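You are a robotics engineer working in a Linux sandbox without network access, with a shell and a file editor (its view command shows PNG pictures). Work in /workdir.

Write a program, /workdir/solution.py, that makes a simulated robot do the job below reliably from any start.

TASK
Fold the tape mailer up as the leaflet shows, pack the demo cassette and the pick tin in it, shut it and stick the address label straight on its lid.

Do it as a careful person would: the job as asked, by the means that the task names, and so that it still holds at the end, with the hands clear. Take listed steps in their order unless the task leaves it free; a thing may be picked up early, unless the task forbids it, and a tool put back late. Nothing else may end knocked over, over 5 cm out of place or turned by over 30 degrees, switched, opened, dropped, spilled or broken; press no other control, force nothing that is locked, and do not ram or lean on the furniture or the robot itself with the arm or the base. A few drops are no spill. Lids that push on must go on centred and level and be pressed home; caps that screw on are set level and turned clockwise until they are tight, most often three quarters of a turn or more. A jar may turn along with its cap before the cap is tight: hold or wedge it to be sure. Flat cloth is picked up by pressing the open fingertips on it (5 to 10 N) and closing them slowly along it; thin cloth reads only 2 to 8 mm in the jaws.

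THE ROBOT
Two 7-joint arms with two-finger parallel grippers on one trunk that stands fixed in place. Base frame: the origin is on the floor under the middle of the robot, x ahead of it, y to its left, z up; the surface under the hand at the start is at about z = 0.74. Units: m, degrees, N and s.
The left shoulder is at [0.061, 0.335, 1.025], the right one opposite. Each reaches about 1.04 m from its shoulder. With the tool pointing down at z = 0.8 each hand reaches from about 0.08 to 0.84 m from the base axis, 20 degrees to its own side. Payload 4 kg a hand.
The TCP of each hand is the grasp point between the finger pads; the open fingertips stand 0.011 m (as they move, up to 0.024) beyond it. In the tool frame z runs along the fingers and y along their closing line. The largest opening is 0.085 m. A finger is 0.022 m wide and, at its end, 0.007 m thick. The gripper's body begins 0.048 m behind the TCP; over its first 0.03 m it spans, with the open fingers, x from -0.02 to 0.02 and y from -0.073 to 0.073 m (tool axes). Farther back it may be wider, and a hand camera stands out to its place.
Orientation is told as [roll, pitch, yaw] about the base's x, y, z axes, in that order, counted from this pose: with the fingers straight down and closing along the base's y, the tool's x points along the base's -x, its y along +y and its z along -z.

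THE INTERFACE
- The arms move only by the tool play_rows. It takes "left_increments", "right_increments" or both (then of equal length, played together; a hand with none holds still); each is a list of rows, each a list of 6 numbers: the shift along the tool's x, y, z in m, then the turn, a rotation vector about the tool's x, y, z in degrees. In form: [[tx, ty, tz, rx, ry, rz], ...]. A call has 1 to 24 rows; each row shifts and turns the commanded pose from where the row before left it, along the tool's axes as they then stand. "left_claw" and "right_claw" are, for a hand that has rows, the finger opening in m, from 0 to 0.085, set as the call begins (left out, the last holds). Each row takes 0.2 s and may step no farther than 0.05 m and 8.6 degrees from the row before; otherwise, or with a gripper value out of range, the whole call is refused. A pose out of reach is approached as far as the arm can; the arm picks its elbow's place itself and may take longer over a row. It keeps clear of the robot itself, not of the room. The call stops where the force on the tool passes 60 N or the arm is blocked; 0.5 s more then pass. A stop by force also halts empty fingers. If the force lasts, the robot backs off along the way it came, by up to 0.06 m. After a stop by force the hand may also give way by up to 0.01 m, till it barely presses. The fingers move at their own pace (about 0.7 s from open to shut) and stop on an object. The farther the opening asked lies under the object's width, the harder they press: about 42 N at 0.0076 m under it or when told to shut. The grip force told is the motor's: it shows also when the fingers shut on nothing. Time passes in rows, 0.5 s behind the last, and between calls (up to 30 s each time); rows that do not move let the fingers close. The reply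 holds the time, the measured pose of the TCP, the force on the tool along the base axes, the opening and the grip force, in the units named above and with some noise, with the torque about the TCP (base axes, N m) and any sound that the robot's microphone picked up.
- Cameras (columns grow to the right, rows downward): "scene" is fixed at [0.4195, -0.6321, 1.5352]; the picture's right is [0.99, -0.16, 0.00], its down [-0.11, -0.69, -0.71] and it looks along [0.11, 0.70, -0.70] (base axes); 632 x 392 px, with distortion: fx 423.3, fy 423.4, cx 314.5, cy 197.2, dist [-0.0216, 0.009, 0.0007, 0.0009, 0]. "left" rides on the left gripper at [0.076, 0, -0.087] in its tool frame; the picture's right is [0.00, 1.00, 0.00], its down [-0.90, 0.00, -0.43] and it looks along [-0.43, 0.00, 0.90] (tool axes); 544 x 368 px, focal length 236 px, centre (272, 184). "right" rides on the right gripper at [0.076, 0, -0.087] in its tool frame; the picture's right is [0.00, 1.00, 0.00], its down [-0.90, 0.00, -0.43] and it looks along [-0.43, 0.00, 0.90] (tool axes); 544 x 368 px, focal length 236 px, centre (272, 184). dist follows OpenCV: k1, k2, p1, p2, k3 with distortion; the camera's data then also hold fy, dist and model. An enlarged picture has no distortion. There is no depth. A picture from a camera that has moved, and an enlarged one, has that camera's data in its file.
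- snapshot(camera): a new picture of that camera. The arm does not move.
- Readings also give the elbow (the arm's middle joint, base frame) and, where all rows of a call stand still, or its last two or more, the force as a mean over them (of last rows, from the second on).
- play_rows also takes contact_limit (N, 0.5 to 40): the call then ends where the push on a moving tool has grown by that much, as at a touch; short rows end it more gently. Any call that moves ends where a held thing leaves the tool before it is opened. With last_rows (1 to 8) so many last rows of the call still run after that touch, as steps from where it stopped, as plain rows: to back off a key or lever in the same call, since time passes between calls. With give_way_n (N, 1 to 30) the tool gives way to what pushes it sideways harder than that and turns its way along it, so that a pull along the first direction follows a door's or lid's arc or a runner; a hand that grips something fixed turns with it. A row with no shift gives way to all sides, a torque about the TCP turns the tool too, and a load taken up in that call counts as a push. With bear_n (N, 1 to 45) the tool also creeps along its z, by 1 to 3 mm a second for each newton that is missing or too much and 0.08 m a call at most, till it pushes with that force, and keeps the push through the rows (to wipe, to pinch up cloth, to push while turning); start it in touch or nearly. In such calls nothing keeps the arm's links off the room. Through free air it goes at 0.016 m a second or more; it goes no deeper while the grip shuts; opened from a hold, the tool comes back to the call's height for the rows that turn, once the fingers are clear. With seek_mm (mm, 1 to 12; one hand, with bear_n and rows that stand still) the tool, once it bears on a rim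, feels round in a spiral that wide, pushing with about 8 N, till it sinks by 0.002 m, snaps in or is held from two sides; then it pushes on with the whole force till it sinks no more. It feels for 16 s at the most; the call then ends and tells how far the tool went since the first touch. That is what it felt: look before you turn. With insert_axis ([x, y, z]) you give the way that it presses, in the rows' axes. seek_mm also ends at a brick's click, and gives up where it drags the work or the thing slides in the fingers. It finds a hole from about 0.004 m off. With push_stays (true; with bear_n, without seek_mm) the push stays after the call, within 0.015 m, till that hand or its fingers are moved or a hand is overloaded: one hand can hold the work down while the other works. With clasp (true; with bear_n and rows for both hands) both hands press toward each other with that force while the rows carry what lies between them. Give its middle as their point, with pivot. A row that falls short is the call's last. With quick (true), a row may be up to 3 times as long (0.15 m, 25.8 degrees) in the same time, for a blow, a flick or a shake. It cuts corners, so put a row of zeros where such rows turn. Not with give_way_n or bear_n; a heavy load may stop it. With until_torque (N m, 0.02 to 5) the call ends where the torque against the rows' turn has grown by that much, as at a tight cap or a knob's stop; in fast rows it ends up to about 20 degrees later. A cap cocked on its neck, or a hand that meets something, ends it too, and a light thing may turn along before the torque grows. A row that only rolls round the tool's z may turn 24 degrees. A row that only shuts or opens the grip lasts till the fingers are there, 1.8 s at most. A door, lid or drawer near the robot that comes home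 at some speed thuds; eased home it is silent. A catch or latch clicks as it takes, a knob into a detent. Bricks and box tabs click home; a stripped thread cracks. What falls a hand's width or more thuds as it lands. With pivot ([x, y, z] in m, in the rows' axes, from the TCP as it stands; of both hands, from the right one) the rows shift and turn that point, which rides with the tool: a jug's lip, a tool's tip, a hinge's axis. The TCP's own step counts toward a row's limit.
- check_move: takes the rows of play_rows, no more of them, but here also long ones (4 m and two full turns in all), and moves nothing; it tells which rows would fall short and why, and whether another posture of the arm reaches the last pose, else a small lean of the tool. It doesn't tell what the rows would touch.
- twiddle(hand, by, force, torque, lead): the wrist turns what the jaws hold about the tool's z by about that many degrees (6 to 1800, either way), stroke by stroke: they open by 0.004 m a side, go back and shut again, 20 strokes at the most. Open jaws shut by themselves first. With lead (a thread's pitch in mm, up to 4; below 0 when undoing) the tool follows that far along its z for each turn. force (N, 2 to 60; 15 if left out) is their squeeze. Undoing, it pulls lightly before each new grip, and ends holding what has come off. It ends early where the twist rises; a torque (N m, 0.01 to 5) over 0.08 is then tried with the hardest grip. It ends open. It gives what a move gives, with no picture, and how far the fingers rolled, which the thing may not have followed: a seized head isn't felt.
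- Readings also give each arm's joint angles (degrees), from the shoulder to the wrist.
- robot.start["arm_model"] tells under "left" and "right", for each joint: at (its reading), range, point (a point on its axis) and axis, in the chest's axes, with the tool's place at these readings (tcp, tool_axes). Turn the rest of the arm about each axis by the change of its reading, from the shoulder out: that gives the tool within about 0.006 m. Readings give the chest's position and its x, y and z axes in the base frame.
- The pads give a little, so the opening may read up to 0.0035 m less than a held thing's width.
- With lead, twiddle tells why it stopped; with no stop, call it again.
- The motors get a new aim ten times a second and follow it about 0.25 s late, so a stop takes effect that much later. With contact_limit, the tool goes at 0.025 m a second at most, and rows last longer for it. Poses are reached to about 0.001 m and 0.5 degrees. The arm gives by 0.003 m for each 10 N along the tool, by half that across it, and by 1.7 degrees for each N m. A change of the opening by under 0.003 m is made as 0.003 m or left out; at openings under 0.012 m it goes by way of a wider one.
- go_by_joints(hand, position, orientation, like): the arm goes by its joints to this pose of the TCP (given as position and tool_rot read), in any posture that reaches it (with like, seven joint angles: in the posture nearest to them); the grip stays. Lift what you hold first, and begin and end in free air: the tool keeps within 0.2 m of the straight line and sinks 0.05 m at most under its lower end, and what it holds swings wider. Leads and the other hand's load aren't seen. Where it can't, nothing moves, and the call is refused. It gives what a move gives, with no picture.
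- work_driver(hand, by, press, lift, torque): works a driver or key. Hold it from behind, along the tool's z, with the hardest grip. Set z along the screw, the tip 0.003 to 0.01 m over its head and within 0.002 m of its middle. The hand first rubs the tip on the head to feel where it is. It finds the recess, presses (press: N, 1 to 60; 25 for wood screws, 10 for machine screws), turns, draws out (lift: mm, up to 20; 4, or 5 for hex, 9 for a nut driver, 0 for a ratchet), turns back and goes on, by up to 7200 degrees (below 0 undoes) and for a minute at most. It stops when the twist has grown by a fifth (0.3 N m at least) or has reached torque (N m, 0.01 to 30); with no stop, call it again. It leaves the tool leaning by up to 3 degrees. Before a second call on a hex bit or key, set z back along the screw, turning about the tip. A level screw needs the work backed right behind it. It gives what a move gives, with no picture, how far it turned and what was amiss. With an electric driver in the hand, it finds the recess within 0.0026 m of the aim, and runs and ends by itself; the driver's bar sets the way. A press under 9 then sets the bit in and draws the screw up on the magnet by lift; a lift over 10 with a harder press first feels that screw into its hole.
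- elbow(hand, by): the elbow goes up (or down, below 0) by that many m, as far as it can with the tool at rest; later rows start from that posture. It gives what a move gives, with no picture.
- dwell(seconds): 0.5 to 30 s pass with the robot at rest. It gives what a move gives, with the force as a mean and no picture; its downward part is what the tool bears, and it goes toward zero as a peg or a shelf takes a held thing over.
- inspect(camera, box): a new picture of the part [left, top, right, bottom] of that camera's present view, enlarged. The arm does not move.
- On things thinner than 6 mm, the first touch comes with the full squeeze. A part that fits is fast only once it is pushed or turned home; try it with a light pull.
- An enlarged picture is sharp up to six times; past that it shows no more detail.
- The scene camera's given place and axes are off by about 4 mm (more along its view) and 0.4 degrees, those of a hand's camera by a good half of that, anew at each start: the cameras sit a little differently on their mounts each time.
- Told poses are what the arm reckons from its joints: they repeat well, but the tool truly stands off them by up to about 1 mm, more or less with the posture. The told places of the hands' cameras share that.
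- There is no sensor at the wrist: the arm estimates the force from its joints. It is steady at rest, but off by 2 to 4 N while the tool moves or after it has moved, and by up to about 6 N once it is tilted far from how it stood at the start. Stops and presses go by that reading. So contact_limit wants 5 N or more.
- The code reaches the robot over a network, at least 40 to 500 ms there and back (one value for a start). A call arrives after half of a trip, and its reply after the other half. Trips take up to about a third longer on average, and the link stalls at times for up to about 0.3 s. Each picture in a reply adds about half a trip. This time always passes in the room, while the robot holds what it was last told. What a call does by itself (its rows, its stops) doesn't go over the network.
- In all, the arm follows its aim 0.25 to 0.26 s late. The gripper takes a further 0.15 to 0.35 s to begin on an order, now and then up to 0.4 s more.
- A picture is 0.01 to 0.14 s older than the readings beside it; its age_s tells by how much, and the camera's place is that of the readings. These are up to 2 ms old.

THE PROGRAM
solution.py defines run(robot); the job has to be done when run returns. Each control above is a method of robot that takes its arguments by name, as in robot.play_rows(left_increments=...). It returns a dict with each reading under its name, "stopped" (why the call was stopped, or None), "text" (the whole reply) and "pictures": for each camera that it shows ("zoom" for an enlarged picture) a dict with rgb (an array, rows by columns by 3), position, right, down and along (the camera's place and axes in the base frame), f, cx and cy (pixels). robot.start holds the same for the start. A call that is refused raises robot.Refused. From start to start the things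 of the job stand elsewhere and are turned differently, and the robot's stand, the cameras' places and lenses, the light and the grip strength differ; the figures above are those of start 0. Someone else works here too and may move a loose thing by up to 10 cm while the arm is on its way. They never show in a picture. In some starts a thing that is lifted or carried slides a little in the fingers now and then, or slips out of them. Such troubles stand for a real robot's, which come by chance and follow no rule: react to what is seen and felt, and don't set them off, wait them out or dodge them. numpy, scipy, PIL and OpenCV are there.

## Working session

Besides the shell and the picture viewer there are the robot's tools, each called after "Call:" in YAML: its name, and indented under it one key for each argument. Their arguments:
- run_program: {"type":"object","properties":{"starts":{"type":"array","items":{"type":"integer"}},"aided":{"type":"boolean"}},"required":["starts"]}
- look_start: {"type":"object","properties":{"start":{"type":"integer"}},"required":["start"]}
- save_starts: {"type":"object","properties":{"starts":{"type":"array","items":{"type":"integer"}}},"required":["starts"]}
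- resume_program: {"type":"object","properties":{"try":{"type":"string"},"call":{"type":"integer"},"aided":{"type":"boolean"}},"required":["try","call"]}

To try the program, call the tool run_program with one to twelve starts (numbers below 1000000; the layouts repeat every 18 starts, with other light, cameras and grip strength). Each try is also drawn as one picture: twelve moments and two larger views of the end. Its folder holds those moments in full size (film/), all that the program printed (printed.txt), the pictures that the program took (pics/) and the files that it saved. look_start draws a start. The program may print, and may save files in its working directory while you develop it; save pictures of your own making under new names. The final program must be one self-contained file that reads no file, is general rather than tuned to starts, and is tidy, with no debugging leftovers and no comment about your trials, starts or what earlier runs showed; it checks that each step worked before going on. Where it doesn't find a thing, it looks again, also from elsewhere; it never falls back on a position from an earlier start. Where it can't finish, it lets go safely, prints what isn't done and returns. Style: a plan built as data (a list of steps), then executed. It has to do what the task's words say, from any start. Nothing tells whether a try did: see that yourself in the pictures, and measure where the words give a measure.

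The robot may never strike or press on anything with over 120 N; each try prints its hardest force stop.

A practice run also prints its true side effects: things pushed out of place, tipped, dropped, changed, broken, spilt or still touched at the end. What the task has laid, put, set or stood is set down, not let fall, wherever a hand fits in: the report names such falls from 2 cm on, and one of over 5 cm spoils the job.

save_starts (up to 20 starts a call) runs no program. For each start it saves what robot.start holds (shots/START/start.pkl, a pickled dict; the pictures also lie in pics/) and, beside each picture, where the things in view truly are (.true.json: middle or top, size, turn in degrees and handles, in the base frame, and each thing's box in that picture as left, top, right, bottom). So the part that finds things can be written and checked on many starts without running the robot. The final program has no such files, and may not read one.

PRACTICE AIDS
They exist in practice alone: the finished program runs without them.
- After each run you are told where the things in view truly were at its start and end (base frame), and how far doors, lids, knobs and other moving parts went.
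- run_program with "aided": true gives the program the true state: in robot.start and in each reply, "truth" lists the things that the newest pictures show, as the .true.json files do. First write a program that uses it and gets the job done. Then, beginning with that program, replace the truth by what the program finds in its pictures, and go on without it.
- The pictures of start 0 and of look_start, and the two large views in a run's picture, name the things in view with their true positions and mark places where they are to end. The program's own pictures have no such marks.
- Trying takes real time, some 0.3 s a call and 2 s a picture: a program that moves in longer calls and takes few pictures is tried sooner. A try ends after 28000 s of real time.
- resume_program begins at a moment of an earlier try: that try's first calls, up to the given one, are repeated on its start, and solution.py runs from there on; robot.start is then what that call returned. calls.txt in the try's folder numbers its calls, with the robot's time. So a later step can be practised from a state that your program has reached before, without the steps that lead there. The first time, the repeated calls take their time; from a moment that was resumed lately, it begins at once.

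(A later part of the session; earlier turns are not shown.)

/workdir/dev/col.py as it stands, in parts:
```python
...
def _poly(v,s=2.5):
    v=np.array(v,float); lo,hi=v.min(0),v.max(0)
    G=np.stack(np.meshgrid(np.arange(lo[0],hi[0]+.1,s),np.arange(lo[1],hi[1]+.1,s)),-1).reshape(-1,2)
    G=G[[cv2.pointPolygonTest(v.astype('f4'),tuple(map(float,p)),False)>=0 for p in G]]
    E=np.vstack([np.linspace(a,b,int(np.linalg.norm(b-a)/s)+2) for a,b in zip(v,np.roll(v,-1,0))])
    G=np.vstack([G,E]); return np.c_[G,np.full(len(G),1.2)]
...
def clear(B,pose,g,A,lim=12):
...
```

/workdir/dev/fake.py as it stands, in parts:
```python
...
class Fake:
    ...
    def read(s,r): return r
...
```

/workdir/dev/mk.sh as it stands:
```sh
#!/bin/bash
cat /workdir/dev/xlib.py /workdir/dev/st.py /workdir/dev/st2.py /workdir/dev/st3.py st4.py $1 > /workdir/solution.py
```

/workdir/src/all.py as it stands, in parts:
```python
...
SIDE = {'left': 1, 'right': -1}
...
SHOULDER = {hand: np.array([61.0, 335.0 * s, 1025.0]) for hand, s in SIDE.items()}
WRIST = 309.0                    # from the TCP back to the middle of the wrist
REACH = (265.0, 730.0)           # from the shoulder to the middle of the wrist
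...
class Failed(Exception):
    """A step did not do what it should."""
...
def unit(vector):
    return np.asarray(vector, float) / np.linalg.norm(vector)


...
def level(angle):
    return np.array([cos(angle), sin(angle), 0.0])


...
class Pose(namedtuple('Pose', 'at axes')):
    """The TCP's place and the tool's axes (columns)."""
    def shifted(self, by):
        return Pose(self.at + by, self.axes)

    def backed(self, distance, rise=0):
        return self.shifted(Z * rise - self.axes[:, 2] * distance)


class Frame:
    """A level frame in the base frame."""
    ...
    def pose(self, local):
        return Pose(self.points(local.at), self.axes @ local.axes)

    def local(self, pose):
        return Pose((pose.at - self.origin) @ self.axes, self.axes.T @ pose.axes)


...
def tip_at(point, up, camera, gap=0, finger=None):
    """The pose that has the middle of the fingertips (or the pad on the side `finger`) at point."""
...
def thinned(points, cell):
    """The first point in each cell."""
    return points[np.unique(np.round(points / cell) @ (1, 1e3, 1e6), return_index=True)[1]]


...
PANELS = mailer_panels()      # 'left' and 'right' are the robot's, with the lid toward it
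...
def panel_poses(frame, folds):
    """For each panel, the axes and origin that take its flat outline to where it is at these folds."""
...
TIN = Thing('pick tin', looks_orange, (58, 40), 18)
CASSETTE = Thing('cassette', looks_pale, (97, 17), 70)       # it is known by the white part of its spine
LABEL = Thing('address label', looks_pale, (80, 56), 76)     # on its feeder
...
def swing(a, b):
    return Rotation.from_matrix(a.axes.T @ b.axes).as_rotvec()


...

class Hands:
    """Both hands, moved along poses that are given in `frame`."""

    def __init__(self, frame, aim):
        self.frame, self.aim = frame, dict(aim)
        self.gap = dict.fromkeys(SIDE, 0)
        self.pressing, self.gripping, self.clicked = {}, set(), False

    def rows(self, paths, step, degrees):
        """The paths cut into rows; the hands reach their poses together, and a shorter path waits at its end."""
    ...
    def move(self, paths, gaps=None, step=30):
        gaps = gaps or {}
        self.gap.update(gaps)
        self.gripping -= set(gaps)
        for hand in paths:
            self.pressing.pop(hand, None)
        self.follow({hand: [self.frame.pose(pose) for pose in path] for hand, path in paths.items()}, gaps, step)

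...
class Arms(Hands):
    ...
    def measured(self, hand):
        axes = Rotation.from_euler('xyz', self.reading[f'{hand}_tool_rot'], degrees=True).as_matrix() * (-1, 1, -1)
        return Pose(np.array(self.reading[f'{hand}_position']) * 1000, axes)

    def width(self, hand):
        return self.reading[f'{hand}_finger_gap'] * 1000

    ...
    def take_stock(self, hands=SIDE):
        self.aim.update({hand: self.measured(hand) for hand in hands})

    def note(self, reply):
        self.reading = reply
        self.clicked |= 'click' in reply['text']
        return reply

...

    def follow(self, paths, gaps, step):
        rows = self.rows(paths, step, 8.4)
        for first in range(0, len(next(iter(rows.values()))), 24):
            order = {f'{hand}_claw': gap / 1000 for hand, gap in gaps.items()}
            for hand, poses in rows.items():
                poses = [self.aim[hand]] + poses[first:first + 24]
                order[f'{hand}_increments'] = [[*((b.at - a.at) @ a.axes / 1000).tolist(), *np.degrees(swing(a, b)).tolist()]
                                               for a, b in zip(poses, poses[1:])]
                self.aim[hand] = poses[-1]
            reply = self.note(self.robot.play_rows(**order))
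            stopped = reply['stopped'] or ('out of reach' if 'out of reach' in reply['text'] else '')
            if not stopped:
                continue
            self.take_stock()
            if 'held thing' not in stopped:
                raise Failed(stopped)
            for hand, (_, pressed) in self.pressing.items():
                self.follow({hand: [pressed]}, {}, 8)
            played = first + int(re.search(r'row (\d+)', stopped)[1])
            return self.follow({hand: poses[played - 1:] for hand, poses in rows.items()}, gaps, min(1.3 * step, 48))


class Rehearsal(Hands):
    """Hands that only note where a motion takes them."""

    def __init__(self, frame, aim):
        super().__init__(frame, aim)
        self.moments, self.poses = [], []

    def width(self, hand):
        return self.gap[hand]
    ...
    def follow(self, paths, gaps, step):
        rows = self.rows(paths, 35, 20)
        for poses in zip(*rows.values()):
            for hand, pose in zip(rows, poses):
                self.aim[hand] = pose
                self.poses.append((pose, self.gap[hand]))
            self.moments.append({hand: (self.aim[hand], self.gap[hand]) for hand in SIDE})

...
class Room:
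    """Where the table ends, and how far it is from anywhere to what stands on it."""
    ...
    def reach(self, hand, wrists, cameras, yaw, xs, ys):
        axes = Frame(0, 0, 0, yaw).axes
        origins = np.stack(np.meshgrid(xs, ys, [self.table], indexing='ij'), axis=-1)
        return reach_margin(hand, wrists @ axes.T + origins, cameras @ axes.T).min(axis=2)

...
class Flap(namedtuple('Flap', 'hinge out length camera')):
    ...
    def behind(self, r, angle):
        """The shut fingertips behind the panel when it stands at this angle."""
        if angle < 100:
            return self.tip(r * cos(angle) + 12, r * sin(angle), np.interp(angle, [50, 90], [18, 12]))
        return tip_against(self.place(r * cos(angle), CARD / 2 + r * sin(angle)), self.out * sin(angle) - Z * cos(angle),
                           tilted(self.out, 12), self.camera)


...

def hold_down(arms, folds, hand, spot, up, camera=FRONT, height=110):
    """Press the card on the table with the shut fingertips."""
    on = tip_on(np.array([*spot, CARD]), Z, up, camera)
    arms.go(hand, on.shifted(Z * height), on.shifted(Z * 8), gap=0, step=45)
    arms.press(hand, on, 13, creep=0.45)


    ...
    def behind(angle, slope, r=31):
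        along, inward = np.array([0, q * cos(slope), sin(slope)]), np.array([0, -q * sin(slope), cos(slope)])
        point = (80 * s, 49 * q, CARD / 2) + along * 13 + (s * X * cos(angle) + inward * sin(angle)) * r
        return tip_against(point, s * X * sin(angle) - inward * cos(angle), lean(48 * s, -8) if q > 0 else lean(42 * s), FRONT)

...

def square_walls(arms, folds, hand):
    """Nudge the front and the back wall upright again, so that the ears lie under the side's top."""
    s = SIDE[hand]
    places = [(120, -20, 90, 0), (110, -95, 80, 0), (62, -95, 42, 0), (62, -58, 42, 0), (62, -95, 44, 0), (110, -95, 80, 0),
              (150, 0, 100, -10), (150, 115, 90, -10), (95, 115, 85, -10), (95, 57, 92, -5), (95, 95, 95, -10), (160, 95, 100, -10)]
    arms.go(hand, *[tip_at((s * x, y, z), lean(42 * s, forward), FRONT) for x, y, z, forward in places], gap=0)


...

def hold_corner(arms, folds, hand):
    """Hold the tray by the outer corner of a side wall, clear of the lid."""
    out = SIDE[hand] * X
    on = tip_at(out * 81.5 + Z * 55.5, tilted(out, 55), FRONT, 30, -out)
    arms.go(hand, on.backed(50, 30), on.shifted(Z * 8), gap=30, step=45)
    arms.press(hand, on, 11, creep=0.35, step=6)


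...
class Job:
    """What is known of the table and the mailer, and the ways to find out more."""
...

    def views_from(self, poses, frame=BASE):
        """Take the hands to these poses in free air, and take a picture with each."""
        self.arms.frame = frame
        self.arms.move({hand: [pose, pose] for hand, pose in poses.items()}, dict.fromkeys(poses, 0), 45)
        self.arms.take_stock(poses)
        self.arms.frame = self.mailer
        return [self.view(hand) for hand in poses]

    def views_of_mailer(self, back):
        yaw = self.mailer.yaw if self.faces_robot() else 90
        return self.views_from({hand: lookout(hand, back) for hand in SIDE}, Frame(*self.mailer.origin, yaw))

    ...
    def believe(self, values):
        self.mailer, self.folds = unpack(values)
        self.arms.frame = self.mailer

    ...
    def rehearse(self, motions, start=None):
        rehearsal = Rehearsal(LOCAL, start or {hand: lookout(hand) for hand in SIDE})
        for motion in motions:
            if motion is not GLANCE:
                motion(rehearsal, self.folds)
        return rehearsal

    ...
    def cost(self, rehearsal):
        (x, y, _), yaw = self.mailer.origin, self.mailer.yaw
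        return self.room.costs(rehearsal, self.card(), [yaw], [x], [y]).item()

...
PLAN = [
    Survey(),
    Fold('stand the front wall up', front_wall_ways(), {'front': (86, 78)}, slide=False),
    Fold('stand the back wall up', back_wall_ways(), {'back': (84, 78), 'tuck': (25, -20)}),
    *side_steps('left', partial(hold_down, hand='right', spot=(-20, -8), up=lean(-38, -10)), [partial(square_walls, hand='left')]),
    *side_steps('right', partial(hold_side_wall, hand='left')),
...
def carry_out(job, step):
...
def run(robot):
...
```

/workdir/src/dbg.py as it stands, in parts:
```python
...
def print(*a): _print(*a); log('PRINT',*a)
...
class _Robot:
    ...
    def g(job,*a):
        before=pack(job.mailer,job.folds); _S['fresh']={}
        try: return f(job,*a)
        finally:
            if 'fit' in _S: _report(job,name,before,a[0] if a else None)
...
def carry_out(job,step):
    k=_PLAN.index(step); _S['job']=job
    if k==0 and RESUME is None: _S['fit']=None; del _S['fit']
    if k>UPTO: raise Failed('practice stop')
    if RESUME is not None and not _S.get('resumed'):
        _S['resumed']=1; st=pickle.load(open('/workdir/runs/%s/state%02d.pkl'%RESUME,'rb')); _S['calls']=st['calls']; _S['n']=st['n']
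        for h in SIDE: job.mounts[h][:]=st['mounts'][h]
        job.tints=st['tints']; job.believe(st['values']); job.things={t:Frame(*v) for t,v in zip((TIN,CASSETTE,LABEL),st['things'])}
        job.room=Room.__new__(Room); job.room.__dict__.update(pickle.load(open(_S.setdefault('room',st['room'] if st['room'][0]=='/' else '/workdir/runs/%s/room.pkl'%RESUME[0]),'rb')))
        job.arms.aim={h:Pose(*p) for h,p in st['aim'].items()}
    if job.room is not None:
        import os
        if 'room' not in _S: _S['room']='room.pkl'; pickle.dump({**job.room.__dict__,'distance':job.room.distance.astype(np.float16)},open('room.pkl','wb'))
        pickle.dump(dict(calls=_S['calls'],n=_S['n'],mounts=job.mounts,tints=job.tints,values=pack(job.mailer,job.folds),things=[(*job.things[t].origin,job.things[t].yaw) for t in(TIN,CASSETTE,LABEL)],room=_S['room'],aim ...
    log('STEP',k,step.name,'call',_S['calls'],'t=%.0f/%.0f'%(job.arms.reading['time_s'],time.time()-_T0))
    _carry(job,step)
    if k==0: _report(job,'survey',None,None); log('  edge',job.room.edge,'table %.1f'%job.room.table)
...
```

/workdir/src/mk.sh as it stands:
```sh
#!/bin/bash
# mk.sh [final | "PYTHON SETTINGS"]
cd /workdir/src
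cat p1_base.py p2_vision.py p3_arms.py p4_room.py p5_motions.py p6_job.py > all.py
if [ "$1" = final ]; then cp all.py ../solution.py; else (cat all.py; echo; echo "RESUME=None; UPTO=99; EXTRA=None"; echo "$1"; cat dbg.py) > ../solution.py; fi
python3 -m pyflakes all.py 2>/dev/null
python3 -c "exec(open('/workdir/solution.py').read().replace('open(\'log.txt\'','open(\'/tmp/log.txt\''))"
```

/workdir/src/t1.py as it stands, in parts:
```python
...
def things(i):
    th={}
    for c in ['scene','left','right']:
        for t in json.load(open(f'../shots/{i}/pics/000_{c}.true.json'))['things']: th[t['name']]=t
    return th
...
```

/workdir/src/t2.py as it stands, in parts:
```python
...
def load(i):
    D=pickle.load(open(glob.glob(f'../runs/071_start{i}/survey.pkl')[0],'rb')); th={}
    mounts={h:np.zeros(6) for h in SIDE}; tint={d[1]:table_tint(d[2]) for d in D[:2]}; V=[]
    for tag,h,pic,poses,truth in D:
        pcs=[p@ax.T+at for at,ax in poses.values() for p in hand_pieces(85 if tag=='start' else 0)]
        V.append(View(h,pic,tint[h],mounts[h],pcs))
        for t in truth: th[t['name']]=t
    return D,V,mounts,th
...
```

Call:
run_program:
  starts: [9]
  aided: true

```text
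start 9: the program ran to its end; ended at 72 s after 46 calls; force stops 0; side effects: none; picture: runs/072_start9/film.png
truly, at the start (base frame, m): tape mailer middle [0.494, 0.085, 0.741], turned 153.0 degrees; demo cassette middle [0.575, 0.369, 0.786], turned 9.0 degrees; tape mailer inside top [0.492, 0.082, 0.743], turned 153.0 degrees; pick tin middle [0.587, 0.3, 0.76], turned 9.0 degrees; address label middle [0.46, -0.27, 0.816], turned -75.0 degrees; order board middle [0.58, 0.339, 0.751], turned 9.0 degrees; tape mailer right front ear middle [0.438, 0.198, 0.741], turned to -0.0 degrees (shut 90.0, open 0.0); tape mailer front wall middle [0.529, 0.153, 0.741], turned to 0.0 degrees (shut 90.0, open 0.0); tape mailer lid middle [0.426, -0.05, 0.741], turned to -0.0 degrees (shut 90.0, open 0.0); tape mailer left lid wing middle [0.507, -0.091, 0.741], turned to 0.0 degrees (shut 90.0, open 0.0); tape mailer tuck flap middle [0.393, -0.113, 0.741], turned to -0.0 degrees (shut 90.0, open 0.0); tape mailer left front ear middle [0.618, 0.107, 0.741], turned to -0.0 degrees (shut 90.0, open 0.0); label feeder middle [0.513, -0.256, 0.777], turned -75.0 degrees; tape mailer back wall middle [0.46, 0.017, 0.741], turned to -0.0 degrees (shut 90.0, open 0.0); tape mailer right outer wall middle [0.395, 0.136, 0.741], turned to -0.0 degrees (shut 90.0, open 0.0); tape mailer left back ear middle [0.55, -0.027, 0.741], turned to 0.0 degrees (shut 90.0, open 0.0)
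truly, at the end (base frame, m): tape mailer middle [0.665, 0.015, 0.742], turned 98.0 degrees; demo cassette middle [0.575, 0.369, 0.786], turned 9.0 degrees; tape mailer inside top [0.661, 0.014, 0.743], turned 98.0 degrees; pick tin middle [0.587, 0.3, 0.76], turned 9.0 degrees; address label middle [0.46, -0.27, 0.816], turned -75.0 degrees; tape mailer front wall middle [0.716, 0.022, 0.769], turned to 83.1 degrees (shut 90.0, open 0.0); tape mailer right front ear middle [0.705, 0.122, 0.767], turned to -8.0 degrees (shut 90.0, open 0.0); tape mailer left front ear middle [0.733, -0.078, 0.767], turned to -8.0 degrees (shut 90.0, open 0.0); tape mailer right outer wall middle [0.649, 0.124, 0.742], turned to 0.1 degrees (shut 90.0, open 0.0); mailer leaflet middle [0.915, 0.053, 0.873], turned -70.0 degrees; tape mailer right wall top middle [0.645, 0.155, 0.742], turned to -0.0 degrees (shut 90.0, open 0.0); tape mailer back wall middle [0.589, 0.004, 0.741], turned to 0.2 degrees (shut 90.0, open 0.0); tape mailer left outer wall middle [0.68, -0.095, 0.742], turned to 0.3 degrees (shut 90.0, open 0.0); tape mailer right back ear middle [0.576, 0.104, 0.742], turned to 0.1 degrees (shut 90.0, open 0.0); tape mailer right inner wall middle [0.641, 0.185, 0.742], turned to -0.0 degrees (shut 90.0, open 0.0); tape mailer left wall top middle [0.684, -0.126, 0.742], turned to -0.0 degrees (shut 90.0, open 0.0)
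truly, parts that move: tape mailer right front ear turns from 90 (shut) to 0 (open) degrees: -0 at the start, -22.8 to -0 on the way, -8 at the end; tape mailer front wall turns from 90 (shut) to 0 (open) degrees: 0 at the start, 0 to 144.6 on the way, 83.1 at the end; tape mailer lid turns from 90 (shut) to 0 (open) degrees: -0 at the start, -0 to 0.2 on the way, 0.2 at the end; tape mailer left lid wing turns from 90 (shut) to 0 (open) degrees: 0 at the start, 0 to 0 on the way, 0 at the end; tape mailer tuck flap turns from 90 (shut) to 0 (open) degrees: -0 at the start, -0 to -0 on the way, -0 at the end; tape mailer left front ear turns from 90 (shut) to 0 (open) degrees: -0 at the start, -22.8 to -0 on the way, -8 at the end; tape mailer back wall turns from 90 (shut) to 0 (open) degrees: -0 at the start, -0 to 6.3 on the way, 0.2 at the end; tape mailer right outer wall turns from 90 (shut) to 0 (open) degrees: -0 at the start, -0 to 0.8 on the way, 0.1 at the end
stand the back wall up: out of reach
Gave up (out of reach). Not done: stand the back wall up; turn the left ears in; roll the left side over its ears; turn the right ears in; roll the right side over its ears; pack the cassette; pack the pick tin; turn the left wing in; turn the right wing in; bend the tuck flap; shut the lid; stick the label on
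```

```bash
/workdir/dev/L
```

```text
== 072_start9
STEP 0 find the things on the table call 0 t=0/0
  find#1 pick tin 0.57 [585.3 300.3 768.2] 10 err [-1.6  0.6 -0.8] 0.6
  find#2 cassette 0.62 [580.6 369.7 820.3] 9 err [ 5.6 -0.2 -0.7] 0.1
  find#3 address label 0.69 [ 460.4 -270.4  815.6] 105 err [-0.5 -0.3 -0.4] 0.4
  survey#4 c15 q0.96 (495 85 153) err [-0.4 -0.5] 0.1 
  edge 303.0 table 739.3
STEP 1 stand the front wall up call 15 t=15/39
  play c15 cost 0.29
  glance#5 c20 q0.87 (495 86 153) err [-0.2 -1. ] 0.2 
   give left [ 0.6 -1.1  3.9] [ 1.8 -1.   8.5]
   give left [-0.  -3.2  1.6] [ 0.6 -4.2  2.8]
  look#6 c39 q0.92 (495 83 153) err [-0.7  0.3] -0.2 front=82/83 LfrontE=-0/-8
STEP 2 stand the back wall up call 39 t=55/132
  slide to [664.   12.  739.3] 98.0
   width left 2.8
   TEXT 44 left hand out of reach, approached as far as the arm can: row 7 (row 7: joint 4 at its end (1 is at the shoulder); short by 0.01 m and 0.0 degrees)
PRINT stand the back wall up: out of reach
   TEXT 45 left hand out of reach, approached as far as the arm can: row 1 (row 1: joint 4 at its end (1 is at the shoulder); short by 0.01 m and 0.0 degrees)
   TEXT 46 left hand out of reach, approached as far as the arm can: row 1 (row 1: joint 4 at its end (1 is at the shoulder); short by 0.011 m and 0.0 degrees)
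PRINT Gave up (out of reach). Not done: stand the back wall up; turn the left ears in; roll the left side over its ears; turn the right ears in; roll the right side over its ears; pack the cassette; pack the pick tin; turn the lef
END call 46 real 168
```

```bash
cd /workdir/dev; grep -n "class Kin" -A48 xlib.py; echo ------; cat col.py | head -70; echo -----; head -40 feas.py; cat ../src/e_survey.py; ls ../runs/072_start9 ../runs/071_start0; du -sh ../runs; df -h /workdir | tail -1
```

```text
105:class Kin:
106-    def __init__(s,m,chest=(0,0,1.0247)):
107-        s.at=np.array(m['at']); s.rng=np.array(m['range']); s.pt=np.array(m['point'])+chest; s.ax=np.array([unit(a) for a in m['axis']])
108-        s.tcp=np.array(m['tcp'])+chest; s.R=Rot.from_matrix(np.array(m['tool_axes']).T).as_matrix()
109-    def fk(s,q):
110-        Rs=Rot.from_rotvec(s.ax*np.radians(q-s.at)[:,None]).as_matrix()
111-        R=np.eye(3); t=np.zeros(3); P=[];A=[]
112-        for i in range(7):
113-            P.append(R@s.pt[i]+t); A.append(R@s.ax[i])
114-            t=t+R@(s.pt[i]-Rs[i]@s.pt[i]); R=R@Rs[i]
115-        return R@s.tcp+t,R@s.R,np.array(P),np.array(A)
116-    def ik(s,p,R,q0,centre=0.0,it=60):
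117-        q=np.array(q0,float); mid=s.rng.mean(1); half=(s.rng[:,1]-s.rng[:,0])/2
118-        for i in range(it):
119-            pc,Rc,P,A=s.fk(q)
120-            e=np.r_[p-pc,.3*Rot.from_matrix(R@Rc.T).as_rotvec()]
121-            if np.abs(e).max()<1e-4 and (centre==0 or i>25): break
122-            J=np.vstack([np.cross(A,pc-P).T,.3*A.T]); Ji=J.T@np.linalg.inv(J@J.T+1e-4*np.eye(6))
123-            dq=Ji@e
124-            if centre and i<it-10: dq+=(np.eye(7)-Ji@J)@(-centre*((q-mid)/half)**5)
125-            dq*=min(1,.3/max(np.abs(dq).max(),1e-9))
126-            q=np.clip(q+np.degrees(dq),s.rng[:,0],s.rng[:,1])
127-        return q,np.abs(e).max()
128-HOME={'left':[0,30,0,80,0,70,0],'right':[0,30,0,80,0,70,0]}
129-def eul(R): return [float(a) for a in Rot.from_matrix(R@R0.T).as_euler('xyz',degrees=True)]
130-def jgo(b,h,pose,like=None):
131-    kw={} if like is None else {'like':[float(a) for a in like]}
132-    b.read(b.r.go_by_joints(hand=h,position=[float(a) for a in pose[0]],orientation=eul(pose[1]),**kw)); b.sync(h); b.go(h,pose)
133-np.set_printoptions(suppress=True)
134-def about(pose,point,axis,deg):
135-    Q=rot(axis,deg); return point+Q@(pose[0]-point),Q@pose[1]
136-def err(b,h): return np.round(b.B.R.T@(b.pose(h)[0]-b.cmd[h][0])*1000,1)
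137-def cs(t): return np.cos(np.radians(t))
138-def sn(t): return np.sin(np.radians(t))
------
import numpy as np
from scipy.spatial import cKDTree
from scipy.spatial.transform import Rotation as Rot
import cv2
def _tipz(g): return float(np.interp(g,[0,20,40,60,75,85],[24,23.5,21.8,18.5,14.5,11]))
def _box(x0,x1,y0,y1,z0,z1,s=4):
    ax=[np.linspace(a,b,max(2,int(abs(b-a)/s)+2)) for a,b in((x0,x1),(y0,y1),(z0,z1))]
    G=np.stack(np.meshgrid(*ax,indexing='ij'),-1); m=np.ones(G.shape[:3],bool); m[1:-1,1:-1,1:-1]=0
    return G[m]
_c={}
def hand(g):
    g=round(g)
    if g in _c: return _c[g]
    t=_tipz(g); F=[];P=[]
    for s in(1,-1):
        F+=[_box(-11,11,s*g/2,s*(g/2+6.5),t-37.5,t,2.5),_box(-11,11,s*g/2,s*(g/2+13),t-40,t-6.5,2.5)]
        yo=61+12*g/85; zo=-64+10*g/85
        for k in np.linspace(0,1,14):
            y=(g/2+13)*(1-k)+yo*k; z=(t-40)*(1-k)+zo*k; w=14 if z>-35 else 19.5
            P.append(_box(-w,w,s*(y-22),s*y,z-2,z+1))
        P.append(_box(-19.5,19.5,0,s*yo,zo-8,zo))
    P+=[_box(-19.5,19.5,-41,41,-103,-48),_box(62,97,-21,21,-116,-84),_box(30,62,-15,15,-121,-105),_box(-52,-30,-20,20,-121,-84),_box(30,77,-46,46,-166,-140)]
    a=np.linspace(0,6.283,50)
    P+=[np.c_[r*np.cos(a),r*np.sin(a),np.full(50,z)] for z in np.arange(-95,-350,-6) for r in[37.5 if z>-130 else 46]]
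    _c[g]=(np.vstack(F),np.vstack(P)); return _c[g]
def _poly(v,s=2.5):
    v=np.array(v,float); lo,hi=v.min(0),v.max(0)
    G=np.stack(np.meshgrid(np.arange(lo[0],hi[0]+.1,s),np.arange(lo[1],hi[1]+.1,s)),-1).reshape(-1,2)
    G=G[[cv2.pointPolygonTest(v.astype('f4'),tuple(map(float,p)),False)>=0 for p in G]]
    E=np.vstack([np.linspace(a,b,int(np.linalg.norm(b-a)/s)+2) for a,b in zip(v,np.roll(v,-1,0))])
    G=np.vstack([G,E]); return np.c_[G,np.full(len(G),1.2)]
def _sym(h): return h+[(-x,y) for x,y in h[::-1]]
PAN={'base':(None,None,None,_poly(_sym([(83.5,-49),(83.5,49)]))),
 'front':('base',(0,-49),(0,-1),_poly(_sym([(80.5,-104.5),(80.5,-49)]))),
 'back':('base',(0,49),(0,1),_poly(_sym([(80.5,49),(80.5,104)]))),
 'lid':('back',(0,104),(0,1),_poly(_sym([(72.5,104),(72.5,199)]))),
 'tuck':('lid',(0,199),(0,1),_poly(_sym([(67.5,199),(67.5,228),(66,236),(62,242),(56,246),(48,247.6)])))}
for s,n in((1,'+'),(-1,'-')):
    m=lambda v,q=1:_poly([(s*x,q*y) for x,y in v])
    ear=[(80,52),(121,52),(125,56.5),(125,86),(100,101),(80,102)]
    PAN['fear'+n]=('front',(s*80,0),(s,0),m(ear,-1)); PAN['bear'+n]=('back',(s*80,0),(s,0),m(ear))
    PAN['out'+n]=('base',(s*83.5,0),(s,0),m([(83.5,49),(139,50.5),(139,-50.5),(83.5,-49)]))
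    PAN['top'+n]=('out'+n,(s*139,0),(s,0),m([(139,46.5),(145.2,46.5),(145.2,-46.5),(139,-46.5)]))
    PAN['in'+n]=('top'+n,(s*145.2,0),(s,0),m([(145.2,46.5),(198,43.5),(198,10),(201,8),(201,-8),(198,-10),(198,-43.5),(145.2,-46.5)]))
    PAN['wing'+n]=('lid',(s*72.5,0),(s,0),m([(72.5,106.5),(80,108),(86,111),(92,115),(100,123),(109,134),(118,147),(118,176),(72.5,192)]))
def place(n,P,A):
    while PAN[n][0]:
        par,h,u,_=PAN[n]; h=np.array([*h,1.2]); ax=np.cross([*u,0],[0,0,1])
        P=Rot.from_rotvec(ax*np.radians(A.get(n,0))).apply(P-h)+h; n=par
    return P
def cloud(A): return {n:place(n,PAN[n][3],A) for n in PAN}
def hpts(B,pose,g):
    p,R=pose; R=B.R.T@R; p=B.R.T@(p-B.o)*1000
    return [q@R.T+p for q in hand(g*1000)]
def clear(B,pose,g,A,lim=12):
    F,P=hpts(B,pose,g); out={}
    tf,tp=cKDTree(F),cKDTree(P)
    for n,c in cloud(A).items():
        a,b=tf.query(c)[0].min()-1.2,tp.query(c)[0].min()-1.2
        if a<lim: out['f:'+n]=int(round(a))
        if b<lim: out['H:'+n]=int(round(b))
    if P[:,2].min()<lim: out['H:table']=int(P[:,2].min())
    if F[:,2].min()<lim: out['f:table']=int(F[:,2].min())
    return out
def hh(B,p1,g1,p2,g2): return int(cKDTree(np.vstack(hpts(B,p1,g1))).query(np.vstack(hpts(B,p2,g2))[::2])[0].min())
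def reach(h,pose): return round(float(np.linalg.norm(pose[0]-pose[1][:,2]*.309-np.array([.061,.335*(1 if h=='left' else -1),1.025]))),3)
def draw(B,items,fn='/tmp/a.png',views=((0,2),(1,2),(0,1)),k=1.0):
    rows=[]
    for hands,A in items:
        row=[]
-----
import json,numpy as np,cv2,sys
from scipy import ndimage as ni
half=[(0,-104.5),(80,-104.5),(100,-101),(125,-86),(125,-50.5),(139,-50.5),(139,-46.5),(198,-43.5),(201,0),(198,43.5),(139,46.5),(139,50.5),(125,50.5),(125,86),(100,101),(100,123),(118,147),(118,176),(72.5,199),(67.5,228),(62,242),(48,247.6),(0,247.6)]
OUT=np.array(half+[(-x,y) for x,y in half[::-1]])/1000
pts=np.vstack([np.linspace(a,b,max(2,int(np.linalg.norm(b-a)/.01)+1)) for a,b in zip(OUT[:-1],OUT[1:])])
leaf=[(.766,.314,.84,-.1),(.91,.167,.796,-.24),(.814,.43,.853,.014),(.82,.23,.736,-.2),(.685,.21,.787,-.2),(.775,.305,.817,-.115),(.907,.326,.862,-.11),(.718,.365,.814,-.04),(.98,.155,.9,-.24),(.76,.224,.9,-.17),(.862,.43,1,.03),(.877,.25,.85,-.19),(.784,.155,.71,-.27),(.94,.31,.916,-.12),(.754,.19,.84,-.226),(.865,.185,.838,-.235),(.82,.34,.838,-.085),(.87,.28,.937,-.136)]
edge=[.29,.35,.29,.295,.26,.305,.4,.3,.45,.305,.45,.4,.245,.4,.335,.35,.3,.405]
def R2(a): a=np.radians(a); return np.array([[np.cos(a),-np.sin(a)],[np.sin(a),np.cos(a)]])
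feed={0:(.55,-.27,-115),2:(.56,-.23,-88),5:(.59,-.24,-123),10:(.68,-.17,-75),15:(.54,-.36,-88),16:(.55,-.26,-120),17:(.61,-.3,-115)}
def layout(i):
    th={}
    for c in ['scene','left','right']:
        for t in json.load(open(f'../shots/{i}/pics/000_{c}.true.json'))['things']: th[t['name']]=t
    if 'label feeder' in th: f=(*th['label feeder']['centre'][:2],th['label feeder']['yaw'])
    elif 'address label' in th: l=th['address label']; f=(*(l['centre'][:2]+R2(l['yaw'])@[0,.055]),l['yaw'])
    else: f=feed[i]
    if 'order board' in th: b=(*th['order board']['centre'][:2],th['order board']['yaw'])
    else: b=(.756,.313,46)
    return (*th['tape mailer']['centre'][:2],th['tape mailer']['yaw']),b,f
if __name__=='__main__':
  for i in range(18):
    m,b,f=layout(i); s=.002
    M=np.zeros((700,700),'u1'); px=lambda p:np.round((np.array(p)-[-.1,-.7])/s).astype('i4')[...,::-1]
    for o,(w,h) in((b,(.07,.075)),(f,(.06,.059))):
        cv2.fillPoly(M,[px(np.array([(w,h),(-w,h),(-w,-h),(w,-h)])@R2(o[2]).T+o[:2])],1)
    l=leaf[i]; cv2.fillPoly(M,[px([l[:2],l[2:],(1.2,l[3]),(1.2,l[1])])],1)
    D=ni.distance_transform_edt(1-M)*s
    xs=np.arange(.36,.72,.005); ys=np.arange(-.25,.33,.005); As=np.arange(0,360,3)
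    C=np.zeros((len(As),len(xs),len(ys))); O=C.copy()
    for k,a in enumerate(As):
        q=pts@R2(a).T
        I=np.round((xs[:,None]+q[:,0]+.1)/s).astype(int); J=np.round((ys[:,None]+q[:,1]+.7)/s).astype(int)
        C[k]=D[I[:,None,:],J[None,:,:]].min(2); O[k]=(edge[i]-(xs+q[:,0].min()))[:,None]
    st=(int(round(m[2]%360/3))%120,int(round((m[0]-.36)/.005)),int(round((m[1]+.25)/.005)))
    res=[]
    for tgt in(90,270):
      for ov in(.03,.08,.15):
        best=0
        for mg in(.004,.008,.012,.016,.02,.03):
            ok=(C>=mg)&((O<=ov)|(np.abs(As-tgt)<=12)[:,None,None])&(xs>edge[i]+.05)[None,:,None]
import pickle
def run(robot):
    arms=Arms(robot); data=[]
    def shoot(tag):
        for h in SIDE:
            r=robot.snapshot(camera=h); arms.note(r) if 'left_position' in r else None
            data.append((tag,h,r['pictures'][h],{k:tuple(arms.measured(k)) for k in SIDE},r.get('truth')))
    for h in SIDE: data.append(('start',h,robot.start['pictures'][h],{k:tuple(arms.measured(k)) for k in SIDE},robot.start.get('truth')))
    wound={h:-SIDE[h]*np.sign(arms.reading[f'{h}_joint angles'][6]) for h in SIDE}
    for az in (90,0):
        arms.move({h:[tip_at((430,200*SIDE[h],1076),Z,level(wound[h]*az))] for h in SIDE},dict.fromkeys(SIDE,0),45); shoot(az)
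    m=[t for d in data for t in d[4] if t['name']=='tape mailer'][0]
    arms.frame=Frame(m['centre'][0]*1000,m['centre'][1]*1000,740,90)
    for back in (10,90):
        arms.move({h:[tip_at((150*s,back,200),lean(28*s),-Y)] for h,s in SIDE.items()},None,45); shoot('look%d'%back)
    pickle.dump(data,open('survey.pkl','wb'))
../runs/071_start0:
calls.txt
film
film.png
pics
printed.txt
solution.py
survey.pkl

../runs/072_start9:
calls.txt
film
film.png
log.txt
look004.pkl
look005.pkl
look006.pkl
pics
printed.txt
room.pkl
solution.py
state01.pkl
state02.pkl
855M	../runs
/dev/vda        252G  2.4G   79G   3% /
```

```bash
cd /workdir/src; python3 - <<'E'
import re
s=open('p3_arms.py').read()
old=s[s.index("    def follow(self, paths, gaps, step):\n        rows = self.rows(paths, step, 8.4)"):s.index("class Rehearsal")]
new='''    def follow(self, paths, gaps, step):
        rows = self.rows({hand: [within_reach(hand, pose) for pose in path] for hand, path in paths.items()}, step, 8.4)
        for first in range(0, len(next(iter(rows.values()))), 24):
            order = {f'{hand}_claw': gap / 1000 for hand, gap in gaps.items()}
            for hand, poses in rows.items():
                poses = [self.aim[hand]] + poses[first:first + 24]
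                order[f'{hand}_increments'] = [[*((b.at - a.at) @ a.axes / 1000).tolist(), *np.degrees(swing(a, b)).tolist()]
                                               for a, b in zip(poses, poses[1:])]
                self.aim[hand] = poses[-1]
            reply = self.note(self.robot.play_rows(**order))
            stopped = reply['stopped'] or ''.join(re.findall('out of reach.*', reply['text'])[:1])
            if stopped:
                played = first + self.recover(stopped)
                rest = {hand: poses[played:] for hand, poses in rows.items() if poses[played:]}
                return self.follow(rest, gaps, min(1.3 * step, 48)) if rest else None

    def recover(self, stopped):
        """Take up the hold again after a harmless stop, and tell how many rows are behind."""
        self.take_stock()
        short = re.search(r'short by ([\\d.]+) m and ([\\d.]+) degrees', stopped)
        if 'held thing' not in stopped and not (short and float(short[1]) < 0.02 and float(short[2]) < 8):
            raise Failed(stopped)
        for hand, (_, pressed) in self.pressing.items():
            if np.linalg.norm(self.reading[f'{hand}_force']) > 12:
                self.aim[hand] = pressed
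            self.follow({hand: [pressed]}, {}, 8)
        return int(re.search(r'row (\\d+)', stopped)[1]) - (not short)


'''
s=s.replace(old,new)
s=s.replace('''class Hands:
''','''def within_reach(hand, pose):
    """The pose, drawn level toward the shoulder if the arm is too short for it."""
    arm = pose.backed(WRIST).at - SHOULDER[hand]
    outward = np.hypot(*arm[:2])
    excess = outward - np.sqrt(max(REACH[1] ** 2 - arm[2] ** 2, 0))
    return pose.shifted(-arm * (1, 1, 0) / outward * max(excess, 0))


class Hands:
''')
open('p3_arms.py','w').write(s)
E
./mk.sh "UPTO=99"
cat > sim.py <<'E'
# offline dry run of the plan: ideal outcomes, true kinematics, fine collision model
import sys,pickle,inspect,time,glob
exec(open('/workdir/src/all.py').read())
sys.path.insert(0,'/workdir/dev'); import col
np.set_printoptions(precision=0,suppress=True,linewidth=200)
class Kin:
    def __init__(s,m,chest=(0,0,1.0247)):
        s.at=np.array(m['at']); s.rng=np.array(m['range']); s.pt=np.array(m['point'])+chest; s.ax=np.array([unit(a) for a in m['axis']])
        s.tcp=np.array(m['tcp'])+chest; s.R=Rotation.from_matrix(np.array(m['tool_axes']).T).as_matrix()
    def fk(s,q):
        Rs=Rotation.from_rotvec(s.ax*np.radians(q-s.at)[:,None]).as_matrix()
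        R=np.eye(3); t=np.zeros(3); P=[];A=[]
        for i in range(7):
            P.append(R@s.pt[i]+t); A.append(R@s.ax[i]); t=t+R@(s.pt[i]-Rs[i]@s.pt[i]); R=R@Rs[i]
        return R@s.tcp+t,R@s.R,np.array(P),np.array(A)
    def ik(s,p,R,q0,centre=0.15,it=14):
        q=np.array(q0,float); mid=s.rng.mean(1); half=(s.rng[:,1]-s.rng[:,0])/2
        for i in range(it):
            pc,Rc,P,A=s.fk(q); e=np.r_[p-pc,.3*Rotation.from_matrix(R@Rc.T).as_rotvec()]
            if np.abs(e).max()<3e-4 and i>3: break
            J=np.vstack([np.cross(A,pc-P).T,.3*A.T]); Ji=J.T@np.linalg.inv(J@J.T+1e-4*np.eye(6)); dq=Ji@e
            if i<it-5: dq+=(np.eye(7)-Ji@J)@(-centre*((q-mid)/half)**5)
            dq*=min(1,.3/max(np.abs(dq).max(),1e-9)); q=np.clip(q+np.degrees(dq),s.rng[:,0],s.rng[:,1])
        return q,np.abs(e).max()
def fine(g): return [thinned(c,5) for c in col.hand(g)]
fine=lru_cache(None)(fine)
def card_cloud(frame,folds):
    out={}
    for (n,p),ax,o in zip(PANELS.items(),*panel_poses(frame,folds)):
        if n not in _PC: _PC[n]=col._poly(p.outline,3.5)[:,:2]
        out[n]=_PC[n]@ax[:,:2].T+o
    return out
_PC={}
def sh(h): return h.replace('left ','L').replace('right ','R').replace(' wall','').replace('wall ','').replace(' ear','E')
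class Fake:
    class Refused(Exception): pass
    def __init__(s,start,verbose):
        s.start=dict(start); s.r=dict(start); s.kin={h:Kin(start['arm_model'][h]) for h in SIDE}; s.q={h:np.array(start[h+'_joint angles']) for h in SIDE}
        s.pose={}; s.gap=dict.fromkeys(SIDE,85); s.v=verbose; s.job=None; s.n=0; s.t=0; s.worst={}
        for h in SIDE:
            s.pose[h]=Pose(np.array(start[h+'_position'])*1000,Rotation.from_euler('xyz',start[h+'_tool_rot'],degrees=True).as_matrix()*(-1,1,-1))
    def reply(s):
        r={'stopped':None,'text':'click','time_s':s.t}
        for h in SIDE:
            r[h+'_position']=s.pose[h].at/1000; r[h+'_tool_rot']=Rotation.from_matrix(s.pose[h].axes*(-1,1,-1)).as_euler('xyz',degrees=True)
            r[h+'_finger_gap']=s.gap[h]/1000; r[h+'_force']=[0,0,0]; r[h+'_joint angles']=s.q[h]
        return r
    def dwell(s,seconds): s.t+=seconds; return s.reply()
    def bad(s,k,v,where):
        if k not in s.worst or v<s.worst[k][0]: s.worst[k]=(v,where)
    def play_rows(s,**k):
        s.n+=1; job=s.job; hs=[h for h in SIDE if h+'_increments' in k]; N=len(k[hs[0]+'_increments']); s.t+=.2*N+.7
        fr=[f for f in inspect.stack(0) if f.function not in('play_rows','follow','move','go','jaws','pinch','press','relax')][0]; where='%s:%d'%(fr.function,fr.lineno)
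        for h in hs:
            if h+'_claw' in k: s.gap[h]=k[h+'_claw']*1000
        near={}
        if job.mailer is not None:
            cl=card_cloud(job.mailer,job.folds); names=np.concatenate([[n]*len(c) for n,c in cl.items()]); tree=spatial.cKDTree(np.vstack(list(cl.values())))
        for i in range(N):
            for h in hs:
                r=np.array(k[h+'_increments'][i]); assert np.linalg.norm(r[:3])<=.05 and np.linalg.norm(r[3:])<=8.6
                p=s.pose[h]; s.pose[h]=p=Pose(p.at+p.axes@r[:3]*1000,p.axes@Rotation.from_rotvec(r[3:],degrees=True).as_matrix())
                s.q[h],e=s.kin[h].ik(p.at/1000,p.axes,s.q[h])
                if e>.002: s.q[h],e=s.kin[h].ik(p.at/1000,p.axes,s.q[h],it=60)
                s.bad('ik',-e*1000,where+' '+h[0]+str(s.q[h]))
                L=np.linalg.norm(p.backed(WRIST).at-SHOULDER[h]); s.bad('far',730.5-L,where); s.bad('near',L-260,where)
                F,P=(c@p.axes.T+p.at for c in fine(round(s.gap[h]))); C=np.vstack([F,P])
                if job.room is not None:
                    ii=[np.clip(np.round((v-g[0])/6),0,len(g)-1).astype(int) for v,g in zip((C-Z*job.room.table).T,(Room.XS,Room.YS,Room.ZS))]
                    if fr.function not in('attempt','let_go') : s.bad('room',float(job.room.distance[ii[0],ii[1],ii[2]].min()),where)
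                if s.v and job.mailer is not None and fr.function not in ('slide',):
                    for tag,c in(('f',F),('H',P)):
                        d,j=tree.query(c,distance_upper_bound=12); m=np.isfinite(d)
                        for dd,jj in zip(d[m],j[m]): kk=tag+':'+sh(names[jj]); near[kk]=min(near.get(kk,99),dd-1.2)
            a,b=(np.vstack(fine(round(s.gap[h])))@s.pose[h].axes.T+s.pose[h].at for h in SIDE)
            if i%2==0 or i==N-1: s.bad('hands',min(60,spatial.cKDTree(a).query(b[::2],distance_upper_bound=60)[0].min()),where)
        if s.v and near and (s.v>1 or fr.function in('views_from','let_go','take','hover','hold_down','hold_corner','attempt','square_walls')): print('     ',where,hs,' '.join('%s=%.0f'%kv for kv in near.items()))
        return s.reply()
def dry(run,k0=1,verbose=0,k1=99):
    global find_thing,fit_top,shows
    num=int(run.split('start')[1])%18
    start=pickle.load(open('/workdir/shots/%d/start.pkl'%num,'rb')); R=Fake(start,verbose); job=Job(R); R.job=job
    st=pickle.load(open('/workdir/runs/%s/state%02d.pkl'%(run,k0),'rb'))
    job.view=lambda hand:None; job.glance=lambda:None
    job.arms.expect_width=lambda hand,a,b:R.gap.update({hand:(a+b)/2}) or job.arms.note(R.reply())
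    job.arms.give=lambda hand:np.array([0,0,2.5])
    def look(hoped=None):
        job.folds.update(hoped or {})
        if hoped: 
            for n in('front','back'):
                if n in hoped:
                    for h in SIDE: job.folds[f'{h} {n} ear']=-8
        for back in (10,90)[:1+bool(hoped)]: job.views_of_mailer(back)
    job.look=look
    find_thing=lambda views,thing,*a:(job.things[thing],1); fit_top=lambda views,looks,size,top,*a:(top,1); shows=lambda *a:1
    joints={h:start[f'{h}_joint angles'][6] for h in SIDE}
    for az in(172,90,0): job.views_from({h:tip_at((430,200*s,1060),Z,level(-s*np.sign(joints[h])*az)) for h,s in SIDE.items()})
    job.arms.move({h:[Pose(*p)] for h,p in st['aim'].items()})
    job.believe(st['values']); job.things={t:Frame(*v) for t,v in zip((TIN,CASSETTE,LABEL),st['things'])}
    job.room=Room.__new__(Room); job.room.__dict__.update(pickle.load(open(st['room'] if st['room'][0]=='/' else '/workdir/runs/%s/room.pkl'%run,'rb'))); job.room.distance=job.room.distance.astype(np.float32)
    sl=job.slide; pl=job.play; notes=[]
    def slide(goal): notes.append('>(%.0f %.0f %.0f)'%(*goal.origin[:2],goal.yaw)); sl(goal)
    def play(m): notes.append('c%.2f'%job.cost(job.rehearse(m,{h:job.mailer.local(p) for h,p in job.arms.aim.items()}))); pl(m)
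    job.slide=slide; job.play=play
    print('==',run,'edge',job.room.edge)
    for k,step in list(enumerate(PLAN))[k0:k1+1]:
        R.worst={}; notes.clear(); t0=time.time()
        if verbose: print(k,step.name)
        try: carry_out(job,step)
        except Failed as e: print('FAILED',e)
        lim={'ik':-2,'far':0.6,'near':3,'room':8,'hands':12}
        w=' '.join('%s=%.0f@%s'%(n,v,wh) for n,(v,wh) in R.worst.items() if v<lim[n])
        print(' %2d'%k,*notes,w)
    print('  calls',R.n,'t %.0f'%R.t)
if __name__=='__main__':
    for r in sys.argv[2:]: dry(r,verbose=int(sys.argv[1]))
E
time python3 sim.py 1 072_start9
```

```text
Traceback (most recent call last):
  File "/workdir/src/sim.py", line 116, in <module>
    for r in sys.argv[2:]: dry(r,verbose=int(sys.argv[1]))
                           ~~~^^^^^^^^^^^^^^^^^^^^^^^^^^^^
  File "/workdir/src/sim.py", line 98, in dry
    job.arms.move({h:[Pose(*p)] for h,p in st['aim'].items()})
    ~~~~~~~~~~~~~^^^^^^^^^^^^^^^^^^^^^^^^^^^^^^^^^^^^^^^^^^^^^
  File "<string>", line 550, in move
AttributeError: 'NoneType' object has no attribute 'pose'

real	0m0.448s
user	0m0.630s
sys	0m0.020s
```

```bash
cd /workdir/src; sed -i 's/^    job.arms.move({h:\[Pose/    job.arms.frame=BASE; job.arms.move({h:[Pose/' sim.py; time python3 sim.py 1 072_start9 | cut -c1-220
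```

```text
== 072_start9 edge 303.0
1 stand the front wall up
      hold_down:854 ['right'] f:base=9 f:back=9
      hold_down:855 ['right'] f:back=-0 f:base=-0
      let_go:580 ['right'] f:back=-1 f:base=-0
  1 c0.29 
2 stand the back wall up
      take:1026 ['left'] H:front=10
      take:1027 ['left'] f:front=-1 H:front=8
      hold_down:854 ['left'] f:lid=9
      hold_down:855 ['left'] f:lid=-1
      hold_down:854 ['left'] f:Louter=8
      hold_down:855 ['left'] f:Louter=0 f:Ltop=0 f:Linner=1 H:Linner=10
      let_go:580 ['left'] f:Ltop=8 f:Louter=-0
  2 >(664 12 98) c0.32 far=1@slide:1342
3 turn the left ears in
      take:1026 ['left'] H:front=10
      take:1027 ['left'] f:front=-0 H:front=8
      hold_down:854 ['right'] f:base=9
      hold_down:855 ['right'] f:base=-0
      square_walls:942 ['left'] f:LfrontE=-0 H:LfrontE=9 f:front=-0
      square_walls:942 ['left'] f:Lwing=-1 H:Lwing=-0
      let_go:580 ['right'] f:base=0
  3 >(400 24 82) c0.34 far=0@take:1026
4 roll the left side over its ears
      hold_down:854 ['right'] f:base=9
      hold_down:855 ['right'] f:base=-0
  4 c0.39 hands=2@click_side:1000
5 turn the right ears in
      take:1026 ['left'] f:LfrontE=8
      take:1027 ['left'] f:Ltop=-0 f:Linner=-0 f:Louter=0 f:LfrontE=-0 H:Ltop=9 H:Linner=9
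      take:1026 ['left'] f:LfrontE=8
      take:1027 ['left'] f:Ltop=-0 f:Linner=-0 f:Louter=0 f:LfrontE=-0 H:Ltop=9 H:Linner=9
      let_go:580 ['left'] f:Ltop=0 f:Linner=0 f:Louter=1 f:LfrontE=-0 H:Ltop=9 H:Linner=9
      let_go:582 ['left'] f:LfrontE=8
  5 >(400 96 98) c0.22 
6 roll the right side over its ears
      take:1026 ['left'] f:LfrontE=8
      take:1027 ['left'] f:Ltop=-0 f:Linner=-0 f:Louter=0 f:LfrontE=-0 H:Ltop=9 H:Linner=9
      let_go:580 ['left'] f:Ltop=0 f:Linner=0 f:Louter=1 f:LfrontE=-0 H:Ltop=9 H:Linner=9
      let_go:582 ['left'] f:LfrontE=8
  6 c1.40 hands=1@click_side:1000
7 pack the cassette
  7 c0.12 
8 pack the pick tin
  8 c0.12 
9 turn the left wing in
      take:1026 ['left'] f:LfrontE=8
      take:1027 ['left'] f:Ltop=-0 f:Linner=-0 f:Louter=0 f:LfrontE=-0 H:Ltop=9 H:Linner=9
      take:1026 ['right'] f:RfrontE=8
      take:1027 ['right'] f:Rtop=-0 f:Router=0 f:Rinner=-0 f:RfrontE=-0 H:Rtop=9
      let_go:580 ['right'] f:Rtop=0 f:Router=1 f:Rinner=0 f:RfrontE=-1 H:Rtop=9
      let_go:582 ['right'] f:RfrontE=8
  9 >(424 48 82) c0.07 
10 turn the right wing in
      take:1026 ['left'] f:LfrontE=8
      take:1027 ['left'] f:Ltop=-0 f:Linner=-0 f:Louter=0 f:LfrontE=-0 H:Ltop=9 H:Linner=9
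      take:1026 ['left'] f:LfrontE=8
      take:1027 ['left'] f:Ltop=-0 f:Linner=-0 f:Louter=0 f:LfrontE=-0 H:Ltop=9 H:Linner=9
      let_go:580 ['left'] f:Ltop=0 f:Linner=0 f:Louter=1 f:LfrontE=-0 H:Ltop=9 H:Linner=9
      let_go:582 ['left'] f:LfrontE=8
 10 >(424 48 98) c0.08 
11 bend the tuck flap
      take:1026 ['left'] f:LfrontE=8
      take:1027 ['left'] f:Ltop=-0 f:Linner=-0 f:Louter=0 f:LfrontE=-0 H:Ltop=9 H:Linner=9
      hold_corner:1085 ['left'] f:Ltop=6 f:LbackE=11 f:LfrontE=11
      hold_corner:1086 ['left'] f:Ltop=-0 f:Louter=-0 f:LbackE=1
      let_go:580 ['left'] f:Louter=-0 f:Ltop=-0 f:LbackE=11 f:LfrontE=11
 11 >(484 36 106) c0.10 
12 shut the lid
      hold_corner:1085 ['left'] f:Ltop=6 f:LbackE=11 f:LfrontE=11
      hold_corner:1086 ['left'] f:Ltop=-0 f:Louter=-0 f:LbackE=1
      let_go:580 ['left'] f:Louter=-0 f:Ltop=-0 f:LbackE=11 f:LfrontE=11
 12 c0.16 
13 stick the label on
 13 c1.15 room=5@lay_label:1163 hands=11@press_label:1178
  calls 259 t 498
real	0m11.257s
user	0m11.370s
sys	0m0.288s
```

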